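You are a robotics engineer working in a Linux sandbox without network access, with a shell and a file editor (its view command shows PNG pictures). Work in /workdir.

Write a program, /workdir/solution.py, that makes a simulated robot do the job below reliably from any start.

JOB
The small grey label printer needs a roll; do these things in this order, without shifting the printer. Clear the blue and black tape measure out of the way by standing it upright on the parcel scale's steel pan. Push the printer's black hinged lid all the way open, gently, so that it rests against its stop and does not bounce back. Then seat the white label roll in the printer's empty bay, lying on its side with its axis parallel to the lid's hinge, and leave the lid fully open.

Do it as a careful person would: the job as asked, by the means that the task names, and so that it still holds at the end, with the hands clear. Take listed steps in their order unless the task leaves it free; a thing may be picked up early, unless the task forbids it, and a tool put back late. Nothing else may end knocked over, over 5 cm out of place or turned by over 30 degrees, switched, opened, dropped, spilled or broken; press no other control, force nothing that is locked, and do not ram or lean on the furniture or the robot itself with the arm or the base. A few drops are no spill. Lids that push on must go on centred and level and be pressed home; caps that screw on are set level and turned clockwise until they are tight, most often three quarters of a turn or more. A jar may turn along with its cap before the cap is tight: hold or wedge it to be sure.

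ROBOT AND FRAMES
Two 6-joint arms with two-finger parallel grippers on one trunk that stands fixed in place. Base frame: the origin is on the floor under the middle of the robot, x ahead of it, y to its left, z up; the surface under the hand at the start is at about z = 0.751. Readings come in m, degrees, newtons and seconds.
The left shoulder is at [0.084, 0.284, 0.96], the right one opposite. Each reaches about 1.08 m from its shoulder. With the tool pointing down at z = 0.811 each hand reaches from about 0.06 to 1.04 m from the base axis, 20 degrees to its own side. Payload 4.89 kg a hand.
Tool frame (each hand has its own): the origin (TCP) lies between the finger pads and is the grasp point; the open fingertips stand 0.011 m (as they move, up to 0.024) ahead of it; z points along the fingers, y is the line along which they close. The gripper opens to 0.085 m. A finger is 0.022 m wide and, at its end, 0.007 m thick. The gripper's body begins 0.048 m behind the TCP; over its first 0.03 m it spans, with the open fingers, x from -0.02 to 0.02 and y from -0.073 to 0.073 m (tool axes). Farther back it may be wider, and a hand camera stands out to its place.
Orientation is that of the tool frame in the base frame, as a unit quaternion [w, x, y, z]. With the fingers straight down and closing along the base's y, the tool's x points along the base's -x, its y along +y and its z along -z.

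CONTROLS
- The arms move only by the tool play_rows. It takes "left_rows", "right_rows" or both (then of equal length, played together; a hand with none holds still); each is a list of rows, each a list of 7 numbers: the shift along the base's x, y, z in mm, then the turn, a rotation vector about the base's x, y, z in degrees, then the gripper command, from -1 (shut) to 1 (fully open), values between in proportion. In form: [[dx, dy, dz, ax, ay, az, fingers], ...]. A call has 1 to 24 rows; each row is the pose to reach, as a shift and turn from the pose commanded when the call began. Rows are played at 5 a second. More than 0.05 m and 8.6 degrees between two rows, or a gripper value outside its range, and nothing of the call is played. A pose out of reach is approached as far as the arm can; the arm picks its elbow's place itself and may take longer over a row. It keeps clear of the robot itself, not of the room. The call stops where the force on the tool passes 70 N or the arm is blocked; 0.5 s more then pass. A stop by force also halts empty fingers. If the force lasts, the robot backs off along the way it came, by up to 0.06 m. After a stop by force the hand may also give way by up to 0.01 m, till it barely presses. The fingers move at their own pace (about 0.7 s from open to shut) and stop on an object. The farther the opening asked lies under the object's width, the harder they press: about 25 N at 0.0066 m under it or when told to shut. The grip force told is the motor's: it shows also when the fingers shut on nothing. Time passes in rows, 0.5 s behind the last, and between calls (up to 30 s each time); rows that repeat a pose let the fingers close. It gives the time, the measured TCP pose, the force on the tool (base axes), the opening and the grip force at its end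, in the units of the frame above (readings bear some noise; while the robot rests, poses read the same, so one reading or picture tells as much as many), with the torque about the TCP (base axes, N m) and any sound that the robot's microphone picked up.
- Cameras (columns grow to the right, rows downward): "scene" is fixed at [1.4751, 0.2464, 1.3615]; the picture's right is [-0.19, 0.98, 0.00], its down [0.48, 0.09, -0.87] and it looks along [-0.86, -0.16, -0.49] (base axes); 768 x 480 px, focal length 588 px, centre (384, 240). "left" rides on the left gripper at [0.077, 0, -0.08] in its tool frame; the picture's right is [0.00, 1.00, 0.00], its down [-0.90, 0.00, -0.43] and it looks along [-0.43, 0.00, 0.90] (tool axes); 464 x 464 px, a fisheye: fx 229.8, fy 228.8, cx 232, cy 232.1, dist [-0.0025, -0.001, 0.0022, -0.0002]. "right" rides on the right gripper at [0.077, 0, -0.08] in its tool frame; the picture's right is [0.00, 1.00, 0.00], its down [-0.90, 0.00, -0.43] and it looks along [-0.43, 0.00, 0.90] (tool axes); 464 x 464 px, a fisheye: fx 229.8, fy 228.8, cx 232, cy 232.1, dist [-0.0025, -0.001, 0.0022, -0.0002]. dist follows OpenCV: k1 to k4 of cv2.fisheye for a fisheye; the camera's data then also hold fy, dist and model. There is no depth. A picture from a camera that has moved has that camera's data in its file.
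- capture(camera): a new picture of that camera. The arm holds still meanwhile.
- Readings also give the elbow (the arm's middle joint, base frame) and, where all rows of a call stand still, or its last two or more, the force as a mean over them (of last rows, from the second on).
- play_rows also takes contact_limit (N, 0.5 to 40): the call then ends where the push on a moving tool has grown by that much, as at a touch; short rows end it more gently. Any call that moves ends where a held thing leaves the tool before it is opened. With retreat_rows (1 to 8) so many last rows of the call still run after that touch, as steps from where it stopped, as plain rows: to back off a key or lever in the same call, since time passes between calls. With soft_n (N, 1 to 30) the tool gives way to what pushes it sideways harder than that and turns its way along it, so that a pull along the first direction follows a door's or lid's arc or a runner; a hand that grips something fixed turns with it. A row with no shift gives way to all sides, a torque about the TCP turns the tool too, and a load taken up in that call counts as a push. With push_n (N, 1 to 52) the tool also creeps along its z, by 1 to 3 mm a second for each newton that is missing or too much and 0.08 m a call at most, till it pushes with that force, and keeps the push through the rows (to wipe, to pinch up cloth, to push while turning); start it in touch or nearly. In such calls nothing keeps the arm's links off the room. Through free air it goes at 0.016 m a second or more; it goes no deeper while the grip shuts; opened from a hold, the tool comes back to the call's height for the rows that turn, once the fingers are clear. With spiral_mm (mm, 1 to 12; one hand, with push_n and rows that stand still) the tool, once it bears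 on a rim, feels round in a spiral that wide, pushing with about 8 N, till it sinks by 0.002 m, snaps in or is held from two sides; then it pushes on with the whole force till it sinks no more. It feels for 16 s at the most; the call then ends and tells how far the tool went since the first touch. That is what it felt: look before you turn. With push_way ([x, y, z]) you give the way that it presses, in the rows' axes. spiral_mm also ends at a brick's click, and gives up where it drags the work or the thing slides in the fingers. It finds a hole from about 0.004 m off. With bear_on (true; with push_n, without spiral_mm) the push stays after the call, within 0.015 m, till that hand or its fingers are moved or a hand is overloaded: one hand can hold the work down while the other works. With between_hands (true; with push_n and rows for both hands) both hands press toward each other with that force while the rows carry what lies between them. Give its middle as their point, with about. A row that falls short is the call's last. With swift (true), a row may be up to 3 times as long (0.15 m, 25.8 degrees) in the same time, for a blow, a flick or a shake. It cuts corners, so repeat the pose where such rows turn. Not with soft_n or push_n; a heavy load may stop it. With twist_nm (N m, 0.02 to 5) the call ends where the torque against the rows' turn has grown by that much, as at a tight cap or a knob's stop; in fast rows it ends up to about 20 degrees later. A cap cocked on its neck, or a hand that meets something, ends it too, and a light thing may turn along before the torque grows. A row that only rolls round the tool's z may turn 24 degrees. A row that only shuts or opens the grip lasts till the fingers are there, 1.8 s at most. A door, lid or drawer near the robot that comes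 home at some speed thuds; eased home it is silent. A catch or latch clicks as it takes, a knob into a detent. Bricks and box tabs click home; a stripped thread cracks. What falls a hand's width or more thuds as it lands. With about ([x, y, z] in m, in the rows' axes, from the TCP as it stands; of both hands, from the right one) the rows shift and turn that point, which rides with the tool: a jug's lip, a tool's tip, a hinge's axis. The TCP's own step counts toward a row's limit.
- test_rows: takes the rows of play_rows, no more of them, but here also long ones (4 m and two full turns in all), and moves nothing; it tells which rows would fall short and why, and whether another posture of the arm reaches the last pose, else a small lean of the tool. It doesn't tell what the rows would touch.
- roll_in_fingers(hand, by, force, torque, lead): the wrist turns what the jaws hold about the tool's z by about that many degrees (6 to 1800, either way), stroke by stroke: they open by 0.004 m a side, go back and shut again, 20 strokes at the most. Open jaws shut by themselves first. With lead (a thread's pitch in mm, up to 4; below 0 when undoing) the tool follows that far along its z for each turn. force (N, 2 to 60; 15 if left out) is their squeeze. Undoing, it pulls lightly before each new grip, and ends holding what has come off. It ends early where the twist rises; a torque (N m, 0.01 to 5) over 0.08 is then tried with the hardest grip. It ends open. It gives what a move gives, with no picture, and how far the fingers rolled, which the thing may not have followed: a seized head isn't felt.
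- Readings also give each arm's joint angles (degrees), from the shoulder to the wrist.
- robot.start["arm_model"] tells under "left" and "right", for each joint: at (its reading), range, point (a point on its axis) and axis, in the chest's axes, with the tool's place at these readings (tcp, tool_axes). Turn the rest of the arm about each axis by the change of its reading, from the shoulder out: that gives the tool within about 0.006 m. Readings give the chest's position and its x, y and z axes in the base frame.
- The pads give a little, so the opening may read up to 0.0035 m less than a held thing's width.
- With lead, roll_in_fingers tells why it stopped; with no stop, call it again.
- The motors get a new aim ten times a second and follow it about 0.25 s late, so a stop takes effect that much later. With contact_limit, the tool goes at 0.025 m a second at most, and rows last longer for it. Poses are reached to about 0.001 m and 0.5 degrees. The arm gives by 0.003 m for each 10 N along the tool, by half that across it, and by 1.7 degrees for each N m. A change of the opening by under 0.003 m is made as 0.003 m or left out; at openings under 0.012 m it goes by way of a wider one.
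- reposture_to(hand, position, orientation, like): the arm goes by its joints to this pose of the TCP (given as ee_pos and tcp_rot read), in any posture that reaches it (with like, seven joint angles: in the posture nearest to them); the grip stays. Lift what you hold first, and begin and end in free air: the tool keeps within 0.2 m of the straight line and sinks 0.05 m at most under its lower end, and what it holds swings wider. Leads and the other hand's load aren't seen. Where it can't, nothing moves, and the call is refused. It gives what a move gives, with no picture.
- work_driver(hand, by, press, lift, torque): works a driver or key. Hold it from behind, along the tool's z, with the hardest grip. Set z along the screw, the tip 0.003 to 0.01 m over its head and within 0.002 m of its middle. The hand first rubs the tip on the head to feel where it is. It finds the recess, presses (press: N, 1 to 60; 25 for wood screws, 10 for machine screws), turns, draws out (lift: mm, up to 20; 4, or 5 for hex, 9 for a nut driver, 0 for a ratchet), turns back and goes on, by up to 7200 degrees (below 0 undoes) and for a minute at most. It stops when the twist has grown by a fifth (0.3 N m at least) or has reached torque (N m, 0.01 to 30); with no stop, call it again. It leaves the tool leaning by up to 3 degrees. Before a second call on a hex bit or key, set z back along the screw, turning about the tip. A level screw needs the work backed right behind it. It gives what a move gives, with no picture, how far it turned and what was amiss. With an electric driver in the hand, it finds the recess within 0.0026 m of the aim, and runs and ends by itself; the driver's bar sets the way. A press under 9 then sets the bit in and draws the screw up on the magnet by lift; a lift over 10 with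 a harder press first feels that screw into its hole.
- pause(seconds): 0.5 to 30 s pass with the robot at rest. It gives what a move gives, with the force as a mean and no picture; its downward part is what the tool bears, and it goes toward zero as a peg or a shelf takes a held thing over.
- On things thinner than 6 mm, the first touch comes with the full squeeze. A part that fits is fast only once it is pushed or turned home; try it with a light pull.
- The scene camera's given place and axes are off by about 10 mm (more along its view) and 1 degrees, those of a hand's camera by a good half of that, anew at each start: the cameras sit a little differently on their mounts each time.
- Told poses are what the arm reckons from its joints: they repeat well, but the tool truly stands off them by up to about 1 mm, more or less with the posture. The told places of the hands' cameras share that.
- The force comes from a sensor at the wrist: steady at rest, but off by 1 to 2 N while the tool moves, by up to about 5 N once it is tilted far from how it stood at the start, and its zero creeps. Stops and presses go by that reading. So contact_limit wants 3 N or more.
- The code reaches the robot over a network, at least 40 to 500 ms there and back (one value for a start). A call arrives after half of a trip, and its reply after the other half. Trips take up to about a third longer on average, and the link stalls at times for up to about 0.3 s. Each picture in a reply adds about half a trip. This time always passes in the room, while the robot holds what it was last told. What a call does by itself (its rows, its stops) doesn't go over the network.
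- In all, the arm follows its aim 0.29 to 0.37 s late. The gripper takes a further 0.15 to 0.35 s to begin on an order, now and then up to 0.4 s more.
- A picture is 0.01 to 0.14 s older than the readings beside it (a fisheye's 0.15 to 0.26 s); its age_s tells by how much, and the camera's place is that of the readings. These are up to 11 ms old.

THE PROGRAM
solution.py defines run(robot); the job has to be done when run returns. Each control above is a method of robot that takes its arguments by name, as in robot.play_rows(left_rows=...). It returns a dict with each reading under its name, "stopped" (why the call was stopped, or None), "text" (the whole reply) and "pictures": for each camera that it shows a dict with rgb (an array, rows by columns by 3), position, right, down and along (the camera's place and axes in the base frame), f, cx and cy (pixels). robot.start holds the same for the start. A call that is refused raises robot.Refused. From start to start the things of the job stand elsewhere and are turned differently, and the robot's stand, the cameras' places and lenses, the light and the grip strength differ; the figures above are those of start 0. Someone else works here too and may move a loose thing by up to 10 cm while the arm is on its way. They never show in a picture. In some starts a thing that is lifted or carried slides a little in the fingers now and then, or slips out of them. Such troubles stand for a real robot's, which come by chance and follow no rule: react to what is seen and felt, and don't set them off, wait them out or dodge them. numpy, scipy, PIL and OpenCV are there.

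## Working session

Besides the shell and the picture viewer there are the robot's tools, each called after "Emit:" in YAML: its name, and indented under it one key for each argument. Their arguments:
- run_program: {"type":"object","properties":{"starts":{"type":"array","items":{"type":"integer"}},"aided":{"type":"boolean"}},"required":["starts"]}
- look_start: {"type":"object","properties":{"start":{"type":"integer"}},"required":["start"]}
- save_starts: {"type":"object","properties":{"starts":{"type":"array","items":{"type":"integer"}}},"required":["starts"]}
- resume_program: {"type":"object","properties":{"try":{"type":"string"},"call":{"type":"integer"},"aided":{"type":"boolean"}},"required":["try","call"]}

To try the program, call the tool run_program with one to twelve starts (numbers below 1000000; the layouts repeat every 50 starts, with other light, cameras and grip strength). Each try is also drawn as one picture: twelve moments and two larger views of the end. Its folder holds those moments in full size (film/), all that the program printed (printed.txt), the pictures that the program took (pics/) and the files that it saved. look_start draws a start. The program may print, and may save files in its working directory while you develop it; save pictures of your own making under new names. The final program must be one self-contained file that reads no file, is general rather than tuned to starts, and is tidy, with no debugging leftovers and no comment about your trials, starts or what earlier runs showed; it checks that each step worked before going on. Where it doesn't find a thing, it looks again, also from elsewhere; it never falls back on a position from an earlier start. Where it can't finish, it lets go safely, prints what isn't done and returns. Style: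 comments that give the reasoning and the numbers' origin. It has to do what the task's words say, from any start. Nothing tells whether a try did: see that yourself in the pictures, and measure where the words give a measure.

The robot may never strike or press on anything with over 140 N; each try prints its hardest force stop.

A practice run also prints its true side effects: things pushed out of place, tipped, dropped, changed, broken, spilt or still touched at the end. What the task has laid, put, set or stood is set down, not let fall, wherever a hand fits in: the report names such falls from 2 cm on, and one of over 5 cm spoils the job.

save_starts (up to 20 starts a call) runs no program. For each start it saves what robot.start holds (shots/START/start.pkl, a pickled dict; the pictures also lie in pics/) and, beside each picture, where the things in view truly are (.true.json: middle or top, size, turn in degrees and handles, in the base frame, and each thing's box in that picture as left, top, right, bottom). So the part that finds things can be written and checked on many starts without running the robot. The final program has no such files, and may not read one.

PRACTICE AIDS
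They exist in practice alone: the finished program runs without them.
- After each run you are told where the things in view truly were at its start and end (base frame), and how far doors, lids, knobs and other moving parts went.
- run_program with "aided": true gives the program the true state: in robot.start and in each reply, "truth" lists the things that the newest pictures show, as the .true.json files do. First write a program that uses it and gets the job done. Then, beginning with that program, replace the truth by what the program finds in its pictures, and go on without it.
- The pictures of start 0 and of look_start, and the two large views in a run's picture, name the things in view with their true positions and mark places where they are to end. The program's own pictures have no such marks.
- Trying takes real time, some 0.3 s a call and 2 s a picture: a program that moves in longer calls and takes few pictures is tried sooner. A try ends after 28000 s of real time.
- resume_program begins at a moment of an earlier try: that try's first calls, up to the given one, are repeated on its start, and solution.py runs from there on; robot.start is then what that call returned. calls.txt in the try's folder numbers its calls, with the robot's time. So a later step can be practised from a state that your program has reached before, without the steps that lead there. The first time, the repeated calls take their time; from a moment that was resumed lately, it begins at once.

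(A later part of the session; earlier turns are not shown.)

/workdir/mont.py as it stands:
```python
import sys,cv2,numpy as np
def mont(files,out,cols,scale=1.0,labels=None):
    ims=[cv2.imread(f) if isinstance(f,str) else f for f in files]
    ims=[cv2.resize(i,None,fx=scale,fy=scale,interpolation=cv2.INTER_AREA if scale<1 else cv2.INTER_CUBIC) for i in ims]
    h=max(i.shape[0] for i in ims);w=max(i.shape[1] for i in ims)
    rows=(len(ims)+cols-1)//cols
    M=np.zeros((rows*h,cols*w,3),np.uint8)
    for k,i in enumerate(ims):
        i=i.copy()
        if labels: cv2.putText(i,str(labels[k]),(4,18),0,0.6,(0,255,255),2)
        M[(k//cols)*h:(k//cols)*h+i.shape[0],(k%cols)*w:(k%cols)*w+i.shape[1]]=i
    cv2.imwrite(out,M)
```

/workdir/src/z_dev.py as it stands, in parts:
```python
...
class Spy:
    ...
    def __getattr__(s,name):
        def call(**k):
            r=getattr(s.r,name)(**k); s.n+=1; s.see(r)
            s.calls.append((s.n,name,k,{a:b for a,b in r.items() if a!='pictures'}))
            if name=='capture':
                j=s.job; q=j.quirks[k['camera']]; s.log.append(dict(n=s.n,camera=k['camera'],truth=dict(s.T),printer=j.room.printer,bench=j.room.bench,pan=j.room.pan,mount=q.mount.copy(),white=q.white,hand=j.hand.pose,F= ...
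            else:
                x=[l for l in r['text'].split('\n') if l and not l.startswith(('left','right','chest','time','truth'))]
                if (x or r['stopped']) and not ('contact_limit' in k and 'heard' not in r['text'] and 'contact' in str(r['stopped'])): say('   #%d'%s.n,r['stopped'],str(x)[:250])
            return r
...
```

Emit:
run_program:
  starts: [4,35,2,3]
  aided: true

```text
start 4: the program crashed; ended at 286 s after 129 calls; force stops 0; side effects: printer lid was not taken as far as it goes; picture: runs/022_start4/film.png
truly, at the start (base frame, m): tape measure middle [0.944, 0.177, 0.913], turned -85.0 degrees; scale platter top [0.877, -0.225, 0.817], turned 3.0 degrees; printer lid middle [0.942, 0.177, 0.874], turned to -0.0 degrees (shut 0.0, open 100.0); label roll middle [0.51, -0.106, 0.796], turned -164.0 degrees; bench lamp switch middle [0.551, 0.383, 1.149], turned to 8.0 degrees (shut -8.0, open 8.0); cleaning rag middle [0.436, 0.256, 0.757], its own corners [[0.293, 0.291, 0.757], [0.295, 0.288, 0.758], [0.548, 0.344, 0.758], [0.548, 0.346, 0.757]], 52% lying open; daylight lamp box middle [0.644, -0.39, 0.869], turned -85.0 degrees; print button middle [0.826, 0.212, 0.883], slid to -0.0 (shut 0.0, open 0.003)
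truly, at the end (base frame, m): tape measure middle [0.837, -0.173, 0.85], turned 142.0 degrees; scale platter top [0.877, -0.225, 0.817], turned 3.0 degrees; printer lid middle [0.988, 0.184, 0.874], turned to -0.0 degrees (shut 0.0, open 100.0); label roll middle [0.51, -0.106, 0.796], turned -164.0 degrees; printer switch middle [0.881, 0.126, 0.883], turned to -8.0 degrees (shut -8.0, open 8.0); print button middle [0.87, 0.215, 0.883], slid to -0.0 (shut 0.0, open 0.003); label printer middle [0.906, 0.174, 0.819], turned -83.0 degrees; label printer cord middle [0.917, 0.326, 0.767]; label printer plug middle [0.865, 0.409, 0.829], turned 5.0 degrees; bench lamp switch middle [0.551, 0.383, 1.149], turned to 8.0 degrees (shut -8.0, open 8.0); parcel scale middle [0.879, -0.255, 0.788], turned 3.0 degrees; long carton flap middle [1.157, -0.207, 1.004], turned to -0.2 degrees (shut 0.0, open 120.0); daylight lamp box middle [0.653, -0.524, 0.869], turned -80.0 degrees; long carton flap middle [0.773, -0.7, 1.058], turned to 120.0 degrees (shut 0.0, open 120.0); daylight lamp box middle [0.644, -0.39, 0.869], turned -85.0 degrees
truly, parts that move: printer lid turns from 0 (shut) to 100 (open) degrees: -0 at the start, -0 to 0.1 on the way, -0 at the end; bench lamp switch turns from -8 (shut) to 8 (open) degrees: 8 at the start, 8 to 8 on the way, 8 at the end; print button slides from 0 (shut) to 3 (open) mm: -0 at the start, -0 to -0 on the way, -0 at the end; long carton flap turns from 0 (shut) to 120 (open) degrees: 120 at the start, 120 to 120 on the way, 120 at the end; printer switch turns from -8 (shut) to 8 (open) degrees: -8 at the start, -8 to -8 on the way, -8 at the end; long carton flap turns from 0 (shut) to 120 (open) degrees: 120 at the start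, 120 to 120 on the way, 120 at the end; long carton flap turns from 0 (shut) to 120 (open) degrees: -0.2 at the start, -0.2 to -0.2 on the way, -0.2 at the end; short carton flap turns from 0 (shut) to 120 (open) degrees: 120 at the start, 120 to 120 on the way, 120 at the end
Traceback (most recent call last):
  File "solution.py", line 1220, in run
    try: job.run()
         ~~~~~~~^^
  File "solution.py", line 1162, in run
    self.open_lid()
    ~~~~~~~~~~~~~^^
  File "solution.py", line 1118, in open_lid
    raise Failed("the lid does not stay open")
<run_path>.Failed: the lid does not stay open

start 35: the program ran to its end; ended at 212 s after 93 calls; force stops 0; side effects: none; picture: runs/022_start35/film.png
truly, at the start (base frame, m): tape measure middle [0.951, 0.116, 0.909], turned -96.0 degrees; scale platter top [0.861, -0.206, 0.813], turned -96.0 degrees; printer lid middle [0.949, 0.116, 0.87], turned to -0.0 degrees (shut 0.0, open 100.0); label roll middle [0.368, 0.038, 0.792], turned 78.0 degrees; bench lamp switch middle [0.604, 0.392, 1.145], turned to 8.0 degrees (shut -8.0, open 8.0); daylight lamp box middle [0.549, -0.384, 0.865], turned -96.0 degrees; short carton flap middle [0.793, -0.466, 1.049], turned to 120.0 degrees (shut 0.0, open 120.0); cleaning rag middle [0.467, 0.29, 0.753], its own corners [[0.333, 0.351, 0.753], [0.334, 0.348, 0.754], [0.593, 0.355, 0.754], [0.594, 0.357, 0.753]], 52% lying open; tare button middle [0.691, -0.25, 0.8], slid to -0.0 (shut 0.0, open 0.003); daylight lamp box middle [0.533, -0.518, 0.865], turned -91.0 degrees; scale switch middle [0.684, -0.315, 0.8], turned to 8.0 degrees (shut -8.0, open 8.0); print button middle [0.841, 0.173, 0.879], slid to -0.0 (shut 0.0, open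 0.003)
truly, at the end (base frame, m): tape measure middle [0.821, -0.112, 0.846], turned 125.0 degrees; scale platter top [0.861, -0.206, 0.813], turned -96.0 degrees; printer lid middle [1.022, 0.108, 0.931], turned to 100.0 degrees (shut 0.0, open 100.0); label roll middle [0.945, 0.121, 0.811], turned 84.0 degrees; printer switch middle [0.832, 0.084, 0.879], turned to -8.0 degrees (shut -8.0, open 8.0); print button middle [0.841, 0.173, 0.879], slid to -0.0 (shut 0.0, open 0.003); label printer middle [0.867, 0.125, 0.815], turned -96.0 degrees; label printer cord middle [0.924, 0.268, 0.763]; label printer plug middle [0.917, 0.359, 0.825], turned -6.0 degrees; long carton flap middle [0.617, -0.713, 1.054], turned to 120.0 degrees (shut 0.0, open 120.0); daylight lamp box middle [0.533, -0.518, 0.865], turned -91.0 degrees; bench lamp switch middle [0.604, 0.392, 1.145], turned to 8.0 degrees (shut -8.0, open 8.0); parcel scale middle [0.831, -0.203, 0.784], turned -96.0 degrees; daylight lamp box middle [0.549, -0.384, 0.865], turned -96.0 degrees; daylight lamp box middle [0.521, -0.652, 0.865], turned -100.0 degrees; short carton flap middle [0.793, -0.466, 1.049], turned to 120.0 degrees (shut 0.0, open 120.0)
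truly, parts that move: printer lid turns from 0 (shut) to 100 (open) degrees: -0 at the start, -0 to 100 on the way, 100 at the end; bench lamp switch turns from -8 (shut) to 8 (open) degrees: 8 at the start, 8 to 8 on the way, 8 at the end; short carton flap turns from 0 (shut) to 120 (open) degrees: 120 at the start, 120 to 120 on the way, 120 at the end; tare button slides from 0 (shut) to 3 (open) mm: -0 at the start, -0 to -0 on the way, -0 at the end; scale switch turns from -8 (shut) to 8 (open) degrees: 8 at the start, 8 to 8 on the way, 8 at the end; print button slides from 0 (shut) to 3 (open) mm: -0 at the start, -0 to -0 on the way, -0 at the end; long carton flap turns from 0 (shut) to 120 (open) degrees: 120 at the start, 120 to 120 on the way, 120 at the end; printer switch turns from -8 (shut) to 8 (open) degrees: -8 at the start, -8 to -8 on the way, -8 at the end

start 2: the program crashed; ended at 197 s after 74 calls; force stops 0; side effects: tape measure tipped; tape measure was dropped, not set down; printer lid was not taken as far as it goes; tape measure was let fall 10 cm into its place; picture: runs/022_start2/film.png
truly, at the start (base frame, m): tape measure middle [0.857, 0.166, 0.915], turned -92.0 degrees; scale platter top [0.791, -0.162, 0.818], turned -92.0 degrees; printer lid middle [0.856, 0.166, 0.876], turned to -0.0 degrees (shut 0.0, open 100.0); label roll middle [0.502, -0.071, 0.797], turned -41.0 degrees; bench lamp switch middle [0.491, 0.417, 1.15], turned to 8.0 degrees (shut -8.0, open 8.0); tare button middle [0.625, -0.218, 0.806], slid to -0.0 (shut 0.0, open 0.003); print button middle [0.744, 0.215, 0.884], slid to -0.0 (shut 0.0, open 0.003); daylight lamp box middle [0.493, -0.361, 0.87], turned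 -92.0 degrees; short carton flap middle [0.742, -0.426, 1.054], turned to 120.0 degrees (shut 0.0, open 120.0); printer switch middle [0.741, 0.125, 0.885], turned to -8.0 degrees (shut -8.0, open 8.0); scale switch middle [0.623, -0.283, 0.806], turned to 8.0 degrees (shut -8.0, open 8.0); cleaning rag middle [0.362, 0.305, 0.758], its own corners [[0.224, 0.356, 0.758], [0.226, 0.353, 0.76], [0.484, 0.379, 0.76], [0.484, 0.381, 0.758]], 52% lying open; parcel scale middle [0.761, -0.161, 0.789], turned -92.0 degrees; label printer middle [0.774, 0.169, 0.821], turned -92.0 degrees; daylight lamp box middle [0.486, -0.496, 0.87], turned -87.0 degrees; label printer plug middle [0.806, 0.406, 0.83], turned -2.0 degrees
truly, at the end (base frame, m): tape measure middle [0.815, 0.043, 0.848], turned -89.0 degrees; printer lid middle [0.856, 0.166, 0.876], turned to -0.0 degrees (shut 0.0, open 100.0); label roll middle [0.502, -0.071, 0.797], turned -41.0 degrees; daylight lamp box middle [0.493, -0.361, 0.87], turned -92.0 degrees; long carton flap middle [0.584, -0.685, 1.059], turned to 120.0 degrees (shut 0.0, open 120.0); daylight lamp box middle [0.486, -0.496, 0.87], turned -87.0 degrees; tare button middle [0.625, -0.218, 0.805], slid to -0.0 (shut 0.0, open 0.003); short carton flap middle [0.742, -0.426, 1.054], turned to 120.0 degrees (shut 0.0, open 120.0); daylight lamp box middle [0.484, -0.631, 0.87], turned -96.0 degrees; daylight lamp box middle [0.682, -0.497, 0.881], turned -2.0 degrees; daylight lamp box middle [0.679, -0.573, 0.881], turned -2.0 degrees
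truly, parts that move: printer lid turns from 0 (shut) to 100 (open) degrees: -0 at the start, -0 to -0 on the way, -0 at the end; bench lamp switch turns from -8 (shut) to 8 (open) degrees: 8 at the start, 8 to 8 on the way, 8 at the end; tare button slides from 0 (shut) to 3 (open) mm: -0 at the start, -0 to -0 on the way, -0 at the end; print button slides from 0 (shut) to 3 (open) mm: -0 at the start, -0 to -0 on the way, -0 at the end; short carton flap turns from 0 (shut) to 120 (open) degrees: 120 at the start, 120 to 120 on the way, 120 at the end; printer switch turns from -8 (shut) to 8 (open) degrees: -8 at the start, -8 to -8 on the way, -8 at the end; scale switch turns from -8 (shut) to 8 (open) degrees: 8 at the start, 8 to 8 on the way, 8 at the end; long carton flap turns from 0 (shut) to 120 (open) degrees: 120 at the start, 120 to 120 on the way, 120 at the end
Traceback (most recent call last):
  File "solution.py", line 1220, in run
    try: job.run()
         ~~~~~~~^^
  File "solution.py", line 1161, in run
    self.clear_tape()
    ~~~~~~~~~~~~~~~^^
  File "solution.py", line 1009, in clear_tape
    tape, views = self.locate(self.tape, likely)
                  ~~~~~~~~~~~^^^^^^^^^^^^^^^^^^^
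  File "solution.py", line 941, in locate
    raise Lost("the %s is not to be seen" % thing.name)
<run_path>.Lost: the tape measure is not to be seen

start 3: the program ran to its end; ended at 379 s after 147 calls; force stops 0; side effects: none; picture: runs/022_start3/film.png
truly, at the start (base frame, m): tape measure middle [0.878, 0.178, 0.909], turned -92.0 degrees; scale platter top [0.812, -0.15, 0.813], turned -92.0 degrees; printer lid middle [0.876, 0.178, 0.87], turned to -0.0 degrees (shut 0.0, open 100.0); label roll middle [0.377, 0.11, 0.792], turned -10.0 degrees; bench lamp switch middle [0.511, 0.428, 1.145], turned to 8.0 degrees (shut -8.0, open 8.0); daylight lamp box middle [0.514, -0.35, 0.865], turned -92.0 degrees; print button middle [0.765, 0.227, 0.879], slid to -0.0 (shut 0.0, open 0.003); printer switch middle [0.762, 0.137, 0.879], turned to -8.0 degrees (shut -8.0, open 8.0); tare button middle [0.646, -0.206, 0.8], slid to -0.0 (shut 0.0, open 0.003)
truly, at the end (base frame, m): tape measure middle [0.812, -0.144, 0.846], turned -171.0 degrees; scale platter top [0.812, -0.15, 0.813], turned -92.0 degrees; printer lid middle [0.95, 0.177, 0.931], turned to 100.0 degrees (shut 0.0, open 100.0); label roll middle [0.872, 0.18, 0.811], turned -92.0 degrees; printer switch middle [0.762, 0.137, 0.879], turned to -8.0 degrees (shut -8.0, open 8.0); print button middle [0.765, 0.227, 0.879], slid to -0.0 (shut 0.0, open 0.003); label printer middle [0.794, 0.181, 0.815], turned -92.0 degrees; long carton flap middle [0.606, -0.673, 1.054], turned to 120.0 degrees (shut 0.0, open 120.0); label printer plug middle [0.826, 0.418, 0.825], turned -2.0 degrees; label printer cord middle [0.84, 0.329, 0.763]; daylight lamp box middle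 [0.508, -0.485, 0.865], turned -87.0 degrees; short carton flap middle [0.763, -0.414, 1.049], turned to 120.0 degrees (shut 0.0, open 120.0); daylight lamp box middle [0.506, -0.62, 0.865], turned -96.0 degrees; daylight lamp box middle [0.514, -0.35, 0.865], turned -92.0 degrees; parcel scale middle [0.782, -0.149, 0.784], turned -92.0 degrees
truly, parts that move: printer lid turns from 0 (shut) to 100 (open) degrees: -0 at the start, -0 to 100 on the way, 100 at the end; bench lamp switch turns from -8 (shut) to 8 (open) degrees: 8 at the start, 8 to 8 on the way, 8 at the end; print button slides from 0 (shut) to 3 (open) mm: -0 at the start, -0 to -0 on the way, -0 at the end; printer switch turns from -8 (shut) to 8 (open) degrees: -8 at the start, -8 to -8 on the way, -8 at the end; tare button slides from 0 (shut) to 3 (open) mm: -0 at the start, -0 to -0 on the way, -0 at the end; long carton flap turns from 0 (shut) to 120 (open) degrees: 120 at the start, 120 to 120 on the way, 120 at the end; short carton flap turns from 0 (shut) to 120 (open) degrees: 120 at the start, 120 to 120 on the way, 120 at the end; long carton flap turns from 0 (shut) to 120 (open) degrees: 120 at the start, 120 to 120 on the way, 120 at the end
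```

```bash
cd /workdir && for s in 2 4 3; do echo == $s; cut -c1-230 runs/022_start$s/notes.txt | grep -v "survey.* [0-9][0-9]$\|survey.* 1[0-9][0-9]$\|glimpse NONE"; done
```

```text
== 2
#0 0s first err at rib [ 7.7  2.8 -6. ] -0.38 lid -0.0
#12 30s survey err at rib [ 0.  -0.4  0.8] -0.25 lid -0.0 225
#15 39s survey err at rib [ 0.1 -0.3  0.3] -0.2 lid -0.0 285
#17 43s pan scal at [-0.114 -0.33  -0.057] up [0. 0. 1.] merit [] err [ 0.6 -0.4  0.3] -0.3 tilt None 1.0
#19 46s glimpse tape at [-0.061 -0.001  0.039] up [0. 0. 1.] merit [1.6] err [ 1.9 -0.3 -0.7] 3.7 tilt 1
#22 56s found NONE
#25 65s found tape at [-0.061 -0.001  0.039] up [0. 0. 1.] merit [1.74 1.93] err [ 1.8 -0.2 -0.7] 1.2 tilt 1
#27 72s near tape at [-0.061 -0.001  0.039] up [0. 0. 1.] merit [1.53] err [ 1.6 -0.3 -0.7] 0.7 tilt 1
#30 78s grip lid -0.0 [0. 0. 0.] [0. 0. 0.] F [ 0.7  0.1 -0.3] gap 0.032
   #32 stopped in row 6 (left hand): the held thing left the tool; the commanded pose is now the measured one ['stopped in row 6 (left hand): the held thing left the tool; the commanded pose is now the measured one']
#32 82s TROUBLE the left arm was stopped on its way: stopped in row 6 (left hand): the held thing left the tool; the commanded pose is now the measured one lid -0.0 [0. 0. 0.] [0. 0. 0.] F [ 0.5 -1.  -0.4] gap 0.0
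#36 88s glimpse tape at [-0.079 -0.131 -0.085] up [0. 0. 1.] merit [1.26] err [  8.3  18.1 -57.2] -80.5 tilt 75
#39 96s found NONE
#42 105s found NONE
#51 128s glimpse tape at [-0.081 -0.14  -0.101] up [0. 1. 0.] merit [1.62] err [ 16.6  16.3 -73.7] 141.9 tilt 75
#53 132s found NONE
#56 142s found NONE
#59 151s glimpse tape at [-0.02  -0.14  -0.101] up [0. 1. 0.] merit [1.04] err [ 20.7  76.8 -73.7] 124.7 tilt 75
#61 156s found NONE
#64 167s found NONE
#66 170s glimpse tape at [-0.111 -0.085 -0.085] up [0. 0. 1.] merit [1.13] err [-39.8 -11.2 -57.2] 50.7 tilt 75
#69 180s found NONE
#71 186s found NONE
== 4
#0 0s first err at rib [ 1.5 -5.2 -5. ] 0.0 lid -0.0
#13 47s survey err at rib [-0.3  0.8 -1.6] 0.13 lid -0.0 216
#15 52s survey err at rib [-0.4  0.6 -1.2] 0.08 lid -0.0 273
#17 56s pan scal at [-0.156 -0.394 -0.057] up [0. 0. 1.] merit [] err [ 4.4  1.5 -1.2] -1.1 tilt None 0.7778
#19 59s glimpse tape at [-0.061 -0.003  0.039] up [0. 0. 1.] merit [1.22] err [ 2.  -1.3 -1.2] 2.6 tilt 1
#22 68s found tape at [-0.06  -0.001  0.039] up [0. 0. 1.] merit [1.13 2.09] err [ 0.8 -0.2 -1.2] 3.0 tilt 1
#24 73s near tape at [-0.06  -0.001  0.039] up [0. 0. 1.] merit [1.55] err [ 0.5  0.4 -1.2] 0.4 tilt 1
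#27 80s grip lid -0.0 [0. 0. 0.] [0. 0. 0.] F [ 0.6 -0.3  0.9] gap 0.0319
   #32 stopped in row 3 (left hand): the force on the tool changed by as much as was asked; the commanded pose now lies on the row's line, as far along as the tool got ["stopped in row 3 (left hand): the force on the tool changed 
   #33 stopped in row 5 (left hand): the force on the tool changed by as much as was asked; the commanded pose now lies on the row's line, as far along as the tool got ["stopped in row 5 (left hand): the force on the tool changed 
#33 94s tape down lid -0.0 [0. 0. 0.] [0. 0. 0.] F [ 0.5 -0.8 -0.7] gap 0.0324 0.0374
#37 100s glimpse tape at [-0.196 -0.341 -0.023] up [0. 0. 1.] merit [2.21] err [-0.3  0.6 -0.7] -0.2 tilt 1
#40 108s found tape at [-0.197 -0.34  -0.023] up [0. 0. 1.] merit [2.15 2.35] err [ 1.3  0.2 -0.7] 0.0 tilt 1
   #43 stopped in row 7 (left hand): the force on the tool changed by as much as was asked; the commanded pose now lies on the row's line, as far along as the tool got ["stopped in row 7 (left hand): the force on the tool changed 
   #44 stopped in row 4 (left hand): the force on the tool changed by as much as was asked; the commanded pose now lies on the row's line, as far along as the tool got ["stopped in row 4 (left hand): the force on the tool changed 
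#44 119s touch lid -0.0 [0. 0. 0.] [0. 0. 0.] F [ 0.5 -0.5 -0.4] gap 0.0245 0.0009
#46 122s pulled lid 0.1 [ 0.  2. 17.] [-1.  0.  2.] F [ -0.4  -0.4 -12.5] gap 0.0084
#49 128s away lid -0.0 [12.  3.  0.] [11.  1.  0.] F [ 0.7 -0.3 -1. ] gap 0.0235
   #53 stopped in row 15 (left hand): the force on the tool changed by as much as was asked; the commanded pose now lies on the row's line, as far along as the tool got ["stopped in row 15 (left hand): the force on the tool change
   #54 stopped in row 4 (left hand): the force on the tool changed by as much as was asked; the commanded pose now lies on the row's line, as far along as the tool got ["stopped in row 4 (left hand): the force on the tool changed 
#54 141s entry lid -0.0 [12.  3.  0.] [11.  1.  0.] F [ 0.2 -1.8 -1.3] gap 0.0852 0.0005 [1 0] [[45 48]
 [82 58]]
#56 152s arc None lid -0.0 [12.  3.  0.] [11.  1.  0.] F [-0.2 -1.   0.1] gap 0.0852
#74 177s stop lid -0.0 [12.  3.  0.] [11.  1.  0.] F [ 0.1 -1.5 -0.3] gap 0.0852 103.5
#78 184s check err at rib [-0.1  0.4 -1.2] 0.1 lid -0.0 60 0.5
   #81 stopped in row 6 (left hand): the force on the tool changed by as much as was asked; the commanded pose now lies on the row's line, as far along as the tool got ["stopped in row 6 (left hand): the force on the tool changed 
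   #82 stopped in row 4 (left hand): the force on the tool changed by as much as was asked; the commanded pose now lies on the row's line, as far along as the tool got ["stopped in row 4 (left hand): the force on the tool changed 
#82 193s touch lid -0.0 [12.  3.  0.] [11.  1.  0.] F [ 0.4 -0.5  0.6] gap 0.024 0.0009
#84 198s pulled lid 0.1 [13.  4. 23.] [12.  0.  2.] F [ -0.4  -0.1 -14.7] gap 0.0079
#87 204s away lid -0.0 [28.  5.  0.] [28.  2.  0.] F [ 0.3 -0.6 -1. ] gap 0.0245
   #91 stopped in row 11 (left hand): the force on the tool changed by as much as was asked; the commanded pose now lies on the row's line, as far along as the tool got ["stopped in row 11 (left hand): the force on the tool change
   #92 stopped in row 4 (left hand): the force on the tool changed by as much as was asked; the commanded pose now lies on the row's line, as far along as the tool got ["stopped in row 4 (left hand): the force on the tool changed 
#92 215s entry lid -0.0 [28.  5.  0.] [28.  2.  0.] F [ 0.5 -2.4 -1.6] gap 0.0852 -0.0005 [1 0] [[50 48]
 [85 66]]
#94 226s arc None lid -0.0 [28.  5.  0.] [28.  2.  0.] F [-0.2 -2.1 -0.3] gap 0.0852
#112 252s stop lid -0.0 [28.  5.  0.] [28.  2.  0.] F [-0.4 -1.3 -0.2] gap 0.0852 103.5
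#116 259s check err at rib [ 0.1  0.5 -1.2] 0.29 lid -0.0 60 1.0
   #119 stopped in row 7 (left hand): the force on the tool changed by as much as was asked; the commanded pose now lies on the row's line, as far along as the tool got ["stopped in row 7 (left hand): the force on the tool changed
   #120 stopped in row 4 (left hand): the force on the tool changed by as much as was asked; the commanded pose now lies on the row's line, as far along as the tool got ["stopped in row 4 (left hand): the force on the tool changed
#120 268s touch lid -0.0 [28.  5.  0.] [28.  2.  0.] F [ 0.2 -0.6  0.5] gap 0.0235 0.001
#122 272s pulled lid 0.1 [30.  6. 24.] [29.  1.  2.] F [ -0.1   0.3 -14.8] gap 0.0079
#125 278s away lid -0.0 [45. 10.  0.] [44.  3.  0.] F [ 0.6 -0.5 -0.8] gap 0.0245
#125 278s TROUBLE the arm has no room or reach to lift the lid lid -0.0 [45. 10.  0.] [44.  3.  0.] F [ 0.6 -0.5 -0.8] gap 0.0245
#127 283s check err at rib [-0.3  0.3 -1.2] -0.02 lid -0.0 60 1.5
#127 283s TROUBLE the arm has no room or reach to take the lid by its rib lid -0.0 [45. 10.  0.] [44.  3.  0.] F [ 0.3 -0.6 -0.2] gap 0.0847
#129 286s check err at rib [-0.1  0.2 -1.2] -0.01 lid -0.0 59 2.0
== 3
#0 0s first err at rib [-9.5 -0.6 -1. ] 1.1 lid -0.0
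#10 34s survey err at rib [-0.4  0.5  0. ] 0.17 lid -0.0 238
#12 38s survey err at rib [-0.5  0.5  0.1] 0.17 lid -0.0 297
#14 42s pan NONE 0
#17 52s pan scal at [-0.119 -0.325 -0.057] up [0. 0. 1.] merit [] err [-5.  -3.1  0.1] 1.6 tilt None 1.0
#19 56s glimpse tape at [-0.06  -0.001  0.039] up [0. 0. 1.] merit [1.67] err [-0.1 -0.4  0.1] 4.7 tilt 1
#22 66s found tape at [-0.061 -0.001  0.039] up [0. 0. 1.] merit [1.63 1.86] err [ 0.7 -0.9  0.1] 2.4 tilt 1
#24 71s near tape at [-0.061 -0.002  0.039] up [0. 0. 1.] merit [1.99] err [ 1.3 -0.7  0.1] 1.1 tilt 1
#27 80s grip lid -0.0 [0. 0. 0.] [0. 0. 0.] F [-0.6 -0.7  0.6] gap 0.032
   #31 stopped in row 16 (left hand): the force on the tool changed by as much as was asked; the commanded pose now lies on the row's line, as far along as the tool got ["stopped in row 16 (left hand): the force on the tool change
   #32 stopped in row 3 (left hand): the force on the tool changed by as much as was asked; the commanded pose now lies on the row's line, as far along as the tool got ["stopped in row 3 (left hand): the force on the tool changed 
#32 94s tape down lid -0.0 [0. 0. 0.] [0. 0. 0.] F [-0.2 -0.3 -1.3] gap 0.032 -0.0004
#36 100s glimpse tape at [-0.118 -0.325 -0.023] up [0. 0. 1.] merit [1.86] err [ 1.9 -0.2  0.6] 1.3 tilt 1
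#39 109s found tape at [-0.118 -0.324 -0.023] up [0. 0. 1.] merit [1.8  2.18] err [ 1.2 -0.4  0.6] 2.1 tilt 1
   #42 stopped in row 12 (left hand): the force on the tool changed by as much as was asked; the commanded pose now lies on the row's line, as far along as the tool got ["stopped in row 12 (left hand): the force on the tool change
   #43 stopped in row 4 (left hand): the force on the tool changed by as much as was asked; the commanded pose now lies on the row's line, as far along as the tool got ["stopped in row 4 (left hand): the force on the tool changed 
#43 121s touch lid -0.0 [0. 0. 0.] [0. 0. 0.] F [-0.6 -0.9  1. ] gap 0.07 -0.0007
#46 127s rocked lid 2.8 [0. 1. 0.] [-1.  0.  0.] F [ 3.1 -1.9 -3.2] gap 0.0608
#47 130s let go lid 2.6 [0. 1. 0.] [0. 0. 0.] F [ 0.3 -0.8  0.2] gap 0.074 3.4
   #52 stopped in row 18 (left hand): the force on the tool changed by as much as was asked; the commanded pose now lies on the row's line, as far along as the tool got ["stopped in row 18 (left hand): the force on the tool change
   #53 stopped in row 7 (left hand): the force on the tool changed by as much as was asked; the commanded pose now lies on the row's line, as far along as the tool got ["stopped in row 7 (left hand): the force on the tool changed 
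#53 144s entry lid 2.6 [0. 1. 0.] [0. 0. 0.] F [ 0.2 -1.9  0.5] gap 0.0851 0.0022 [1 0] [[45 48]
 [75 50]]
#55 156s arc None lid 95.0 [0. 1. 0.] [0. 0. 0.] F [ 0.1 -0.2  0.4] gap 0.0848
#67 174s stop lid 100.0 [0. 1. 0.] [0. 0. 0.] F [-2.6 -0.1  1.7] gap 0.0851 100.5
#71 180s check err at rib [ 0.1  0.3 -0.6] 0.27 lid 100.0 58 102.0
#73 185s glimpse roll at [-0.559 -0.081 -0.078] up [0. 0. 1.] merit [1.91] err [ 0.5  0.3 -0.6] 0.3 tilt 0
#76 195s found roll at [-0.559 -0.081 -0.078] up [0. 0. 1.] merit [1.89 2.  ] err [ 0.8  0.7 -0.6] 0.5 tilt 0
#78 200s near roll at [-0.559 -0.081 -0.078] up [0. 0. 1.] merit [0.26] err [82.3 -4.9 -0.6] 1.2 tilt 15
#78 200s TROUBLE the roll has moved lid 100.0 [0. 1. 0.] [0. 0. 0.] F [ 0.4 -0.7 -0.1] gap 0.0848
#80 206s check err at rib [ 0.2  0.1 -0.6] 0.28 lid 100.0 60 101.5
#83 215s check err at rib [-0.1  0.7 -0.6] 0.34 lid 100.0 60 101.0
#83 215s bay roll at [-0.061 -0.001 -0.094] up [0. 0. 1.] merit [0.24 0.28] err [559.4 157.2 -16.9] -80.7 tilt 15 [-0.0011 -0.0048 -0.0353]
#85 219s glimpse roll at [-0.639 -0.062 -0.078] up [0. 0. 1.] merit [1.75] err [-0.3 -0.1 -0.6] -1.1 tilt 15
#88 229s found roll at [-0.639 -0.062 -0.078] up [0. 0. 1.] merit [1.74 1.96] err [-0.2  0.  -0.6] -0.0 tilt 15
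#90 234s near roll at [-0.639 -0.062 -0.078] up [0. 0. 1.] merit [2.1] err [-0.2  0.  -0.6] -0.0 tilt 15
#93 242s grip lid 100.0 [0. 1. 0.] [0. 0. 0.] F [-0.4 -0.8 -0.4] gap 0.0799
   #94 stopped in row 5 (left hand): the held thing left the tool; the commanded pose is now the measured one ['stopped in row 5 (left hand): the held thing left the tool; the commanded pose is now the measured one']
#94 245s TROUBLE the roll has slipped out lid 100.0 [0. 1. 0.] [0. 0. 0.] F [-3.3 -0.5 19.9] gap 0.0475
   #96 stopped in row 2 (left hand): the force on the tool changed by as much as was asked; the commanded pose now lies on the row's line, as far along as the tool got ["stopped in row 2 (left hand): the force on the tool changed 
   #97 stopped in row 2 (left hand): the force on the tool changed by as much as was asked; the commanded pose now lies on the row's line, as far along as the tool got ["stopped in row 2 (left hand): the force on the tool changed 
   #98 stopped in row 3 (left hand): the force on the tool changed by as much as was asked; the commanded pose now lies on the row's line, as far along as the tool got ["stopped in row 3 (left hand): the force on the tool changed 
#102 260s check err at rib [ 0.1  0.2 -0.6] 0.3 lid 100.0 60 101.5
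#105 269s check err at rib [-0.   0.8 -0.6] 0.35 lid 100.0 60 101.0
#105 269s bay roll at [-0.062  0.    -0.09 ] up [0. 0. 1.] merit [0.13 0.36] err [559.5 161.  -11.6] -80.7 tilt 23 [ 0.0005 -0.0036 -0.031 ]
#107 274s glimpse roll at [-0.641 -0.065 -0.078] up [0. 0. 1.] merit [1.85] err [ 0.4 -0.1  0.4] 0.4 tilt 23
#110 284s found roll at [-0.641 -0.065 -0.078] up [0. 0. 1.] merit [1.84 1.88] err [ 0.3 -0.3  0.4] -0.0 tilt 23
#112 289s near roll at [-0.641 -0.065 -0.078] up [0. 0. 1.] merit [2.16] err [-0.2 -0.4  0.4] -0.2 tilt 23
#115 297s grip lid 100.0 [0. 1. 0.] [0. 0. 0.] F [-0.2 -0.2  0.3] gap 0.0792
   #116 stopped in row 7 (left hand): the held thing left the tool; the commanded pose is now the measured one ['stopped in row 7 (left hand): the held thing left the tool; the commanded pose is now the measured one']
#116 300s TROUBLE the roll has slipped out lid 100.0 [0. 1. 0.] [0. 0. 0.] F [ 0.1 -0.1 -0.4] gap 0.0304
#120 309s check err at rib [ 0.2  0.1 -0.6] 0.29 lid 100.0 60 101.5
#123 318s check err at rib [-0.2  0.7 -0.6] 0.32 lid 100.0 60 101.0
#123 318s bay roll at [-0.061 -0.    -0.094] up [0. 0. 1.] merit [0.2  0.28] err [555.  157.4 -16.4] -79.2 tilt 7 [-0.0002 -0.005  -0.0348]
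#125 323s glimpse roll at [-0.636 -0.042 -0.078] up [0. 0. 1.] merit [1.9] err [ 0.3  0.4 -0.6] 0.9 tilt 7
#128 332s found roll at [-0.636 -0.042 -0.078] up [0. 0. 1.] merit [1.9  1.76] err [ 0.1  0.2 -0.6] 0.8 tilt 7
#130 338s near roll at [-0.636 -0.042 -0.078] up [0. 0. 1.] merit [2.02] err [-0.2  0.2 -0.6] 0.7 tilt 7
#133 346s grip lid 100.0 [0. 1. 0.] [0. 0. 0.] F [-1.6  0.1 -0.1] gap 0.0792
#139 362s seat lid 100.0 [0. 1. 0.] [0. 0. 0.] F [-0.6 -0.3 -3.2] gap 0.0792 0.0003
#144 369s check err at rib [ 0.2  0.1 -0.6] 0.25 lid 100.0 59 102.0
#147 378s check err at rib [ 0.1  0.8 -0.6] 0.46 lid 100.0 57 102.5
#147 378s bay roll at [-0.067 -0.    -0.056] up [0. 0. 1.] merit [1.69 1.34] err [ 0.3 -0.8  2.2] 0.6 tilt 7 [-0.0003  0.0012  0.0028]
#147 378s end lid 100.0 [0. 1. 0.] [0. 0. 0.] F [-0.1 -0.1  0.1] gap 0.0832
```

```bash
cd /workdir && sed -i "s/and 'contact' in str(r\['stopped'\])): say('   #%d'%s.n,r\['stopped'\],str(x)\[:250\])/and 'as was asked' in str(r['stopped'])): say('   #%d'%s.n,str(x).replace('; the commanded pose is now the measured one','')[:250])/" src/z_dev.py && cat > calls.py <<'E'
import pickle,sys,numpy as np
np.set_printoptions(precision=1,suppress=True,linewidth=200)
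for n,name,k,r in pickle.load(open('runs/%s/calls.pkl'%sys.argv[1],'rb')):
    if int(sys.argv[2])<=n<=int(sys.argv[3]) and name!='capture':
        sd='right' if 'right_rows' in k else 'left'; rows=k.get(sd+'_rows',[[]])
        print(n,r['time_s'],len(rows),np.array(rows[-1]),k.get('contact_limit'),r[sd+'_ee_pos'],r[sd+'_force'],r[sd+'_ft_torque'],r[sd+'_finger_gap'],r[sd+'_finger_force'],str(r['stopped'])[:18],r[sd+'_joint angles'] if len(sys.argv)>4 else '')
E
python3 calls.py 022_start4 26 35 j; python3 calls.py 022_start2 29 33; python3 calls.py 022_start3 92 99;  python3 calls.py 022_start3 114 117; python3 calls.py 022_start3 133 140; python3 -c "
from mont import mont
import glob
f=sorted(glob.glob('runs/022_start2/pics/*_left.png'))
mont([f[11],f[12],f[13],f[18],f[19],f[21]],'m.png',3,1.2)
"
```

```text
26 77.9 11 [ 17.2  25.  -45.9  -0.5   5.   -0.    1. ] 4.0 [0.9334, 0.1762, 0.9242] [0.3, -0.5, -1.1] [0.1, -0.02, 0.05] 0.0852 0.1 None [14.7, 65.3, 0.0, 27.5, 100.9, 119.5, 111.7]
27 80.5 4 [ 0.  0.  0.  0.  0.  0. -1.] None [0.933, 0.1759, 0.9254] [0.6, -0.3, 0.9] [0.12, -0.02, 0.05] 0.0319 36.9 None [14.7, 65.2, 0.0, 27.4, 100.9, 119.5, 111.7]
28 82.4 4 [ 0.   0.  35.   0.5 -5.   0.  -1. ] None [0.9327, 0.176, 0.96] [0.4, -0.3, -2.3] [0.14, -0.07, 0.03] 0.0341 0.9 None [15.2, 61.3, 0.0, 32.4, 106.2, 121.5, 112.0]
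29 88.0 24 [-121.5 -343.8   -0.8   23.2   13.4 -126.    -1. ] None [0.8119, -0.1679, 0.958] [0.3, -0.3, -1.2] [0.04, 0.09, 0.01] 0.0331 37.0 None [29.2, 58.0, 0.0, 39.6, 123.0, 86.9, -2.5]
30 89.4 3 [23.3 -6.4  0.8  1.5 -0.4 -5.5 -1. ] None [0.8347, -0.1739, 0.9591] [0.3, -0.4, -1.6] [0.06, 0.1, 0.01] 0.0331 36.6 None [28.5, 63.5, 0.0, 28.5, 116.8, 85.8, -8.5]
31 91.0 4 [ -0.   -0.8 -74.8   0.2  -0.   -0.   -1. ] None [0.8358, -0.1743, 0.8983] [1.2, 2.1, 20.9] [0.16, 0.11, -0.04] 0.0329 37.1 None [28.5, 65.1, 0.0, 34.7, 125.3, 85.9, -9.0]
32 92.3 24 [ -1.   -0.4 -47.1   0.3   0.8   0.4  -1. ] 3.0 [0.8355, -0.1742, 0.8967] [1.0, -0.7, -1.0] [0.12, 0.21, 0.0] 0.0324 37.0 stopped in row 3 ( [28.6, 65.2, 0.0, 34.4, 124.7, 86.0, -8.9]
33 94.0 24 [ -0.4  -0.3 -23.7   0.1   0.2   0.1  -1. ] 3.5 [0.8351, -0.174, 0.8967] [0.6, -0.8, -0.7] [0.08, 0.11, 0.01] 0.0324 36.5 stopped in row 5 ( [28.5, 65.3, 0.0, 33.9, 123.9, 85.9, -8.9]
34 96.3 4 [0. 0. 0. 0. 0. 0. 1.] None [0.8346, -0.1737, 0.897] [0.5, -0.5, 0.8] [0.09, 0.1, 0.0] 0.0852 0.1 None [28.5, 65.1, 0.0, 34.3, 124.1, 85.9, -8.9]
35 97.6 2 [-23.7  17.5  26.   -0.   -0.    0.2   1. ] None [0.8108, -0.1559, 0.9221] [0.8, -1.0, 1.0] [0.16, 0.14, 0.02] 0.0852 0.0 None [28.3, 57.8, 0.0, 45.0, 127.6, 85.7, -9.1]
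29 75.9 11 [  0.4  18.8 -51.7   0.    0.   -0.    1. ] 4.0 [0.8565, 0.1646, 0.9244] [0.5, -0.1, -0.8] [0.01, 0.03, 0.04] 0.0853 0.0 None 
30 78.4 4 [ 0.  0.  0.  0.  0.  0. -1.] None [0.8565, 0.1646, 0.9245] [0.7, 0.1, -0.3] [0.03, 0.07, 0.08] 0.032 23.7 None 
31 79.9 4 [ 0.  0. 35.  0. -0.  0. -1.] None [0.8564, 0.1649, 0.9588] [0.5, -0.1, -3.6] [0.05, 0.03, 0.05] 0.032 23.6 None 
32 82.0 23 [ -66.  -327.     2.5    0.    -0.  -101.    -1. ] None [0.8157, 0.0399, 1.0518] [0.5, -1.0, -0.4] [0.13, 0.05, 0.04] 0.0 19.4 stopped in row 6 ( 
33 83.1 1 [] None [0.8155, 0.0394, 1.052] [0.0, -0.8, -0.1] [0.1, -0.01, 0.03] 0.0 19.3 None 
92 240.3 15 [-14.3   2.8 -68.5   0.   -0.    0.    1. ] 4.0 [0.2994, 0.1313, 0.7984] [-0.4, 0.0, -0.1] [-0.02, -0.03, 0.01] 0.0848 0.0 None 
93 242.5 4 [ 0.  0.  0.  0.  0.  0. -1.] None [0.2991, 0.1311, 0.7989] [-0.4, -0.8, -0.4] [0.07, -0.12, -0.02] 0.0799 37.7 None 
94 244.7 7 [ 0.  0. 60.  0.  0.  0. -1.] None [0.2996, 0.1294, 0.8453] [-3.3, -0.4, 19.9] [0.02, -0.07, -0.05] 0.0475 37.7 stopped in row 5 ( 
95 246.1 1 [] None [0.3, 0.129, 0.8495] [-4.5, -0.1, 32.7] [-0.05, -0.17, -0.02] 0.0367 31.2 None 
96 247.4 24 [  0.   0. -95.   0.   0.   0.  -1.] 3.0 [0.3006, 0.129, 0.8531] [0.7, -0.7, 9.8] [0.06, -0.05, -0.02] 0.0292 2.8 stopped in row 2 ( 
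97 248.6 24 [ -0.1   0.  -24.   -0.    0.    0.   -1. ] 3.5 [0.3006, 0.1299, 0.8565] [-1.4, -1.2, 11.5] [-0.1, -0.1, -0.02] 0.0115 9.7 stopped in row 2 ( 
98 250.0 24 [ -0.1  -0.  -24.   -0.    0.   -0.   -1. ] 3.5 [0.2996, 0.1299, 0.857] [0.5, -0.8, 0.9] [0.05, -0.02, -0.03] 0.0 27.8 stopped in row 3 ( 
99 252.8 4 [0. 0. 0. 0. 0. 0. 1.] None [0.299, 0.1303, 0.857] [-0.2, -0.1, -0.3] [-0.02, 0.0, -0.02] 0.0851 0.1 None 
114 295.1 15 [-14.3   2.8 -68.5   0.    0.    0.    1. ] 4.0 [0.2975, 0.1279, 0.7987] [-0.3, -0.1, 0.3] [-0.02, -0.01, -0.01] 0.0851 0.1 None 
115 297.3 4 [ 0.  0.  0.  0.  0.  0. -1.] None [0.2974, 0.1282, 0.7988] [-0.2, -0.2, 0.3] [0.02, 0.03, -0.02] 0.0792 37.6 None 
116 299.6 7 [ 0.  0. 60. -0.  0.  0. -1.] None [0.2974, 0.1284, 0.8589] [0.1, -0.1, -0.4] [-0.01, 0.02, -0.03] 0.0304 1.6 stopped in row 7 ( 
117 301.0 1 [] None [0.2975, 0.1284, 0.8589] [-0.1, -0.3, 0.2] [0.01, -0.01, -0.03] 0.0 28.8 None 
133 345.5 4 [ 0.  0.  0.  0.  0.  0. -1.] None [0.3025, 0.1503, 0.7984] [-1.6, 0.1, -0.1] [-0.03, -0.17, -0.01] 0.0792 37.4 None 
134 347.8 7 [ 0.  0. 60.  0.  0.  0. -1.] None [0.3022, 0.1502, 0.8586] [-0.5, -0.3, -4.2] [-0.02, -0.02, -0.04] 0.0792 37.8 None 
135 353.9 24 [541.2  27.5 111.2  11.8 -14.  -77.   -1. ] None [0.8433, 0.1784, 0.9704] [-0.8, -0.3, -3.0] [-0.02, -0.02, -0.04] 0.0792 37.7 None 
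136 355.4 3 [ 20.8  -0.  -20.4  -0.3   3.9  -1.5  -1. ] None [0.8643, 0.1774, 0.9489] [0.0, -0.1, -3.7] [-0.03, 0.04, -0.03] 0.0792 37.6 None 
138 357.6 3 [ 12.1   0.7 -24.2  -0.3   0.2  -0.2  -1. ] None [0.8768, 0.1786, 0.9248] [-0.3, -0.6, -3.1] [0.01, 0.04, -0.01] 0.0792 37.5 None 
139 361.5 15 [  0.   0. -60.   0.  -0.  -0.  -1.] 3.5 [0.8768, 0.1787, 0.865] [-0.6, -0.3, -3.2] [-0.04, -0.03, -0.03] 0.0792 38.2 None 
140 363.5 4 [0. 0. 0. 0. 0. 0. 1.] None [0.8766, 0.1788, 0.8656] [-0.1, -0.5, 0.0] [0.05, 0.01, 0.0] 0.0832 0.1 None 
```

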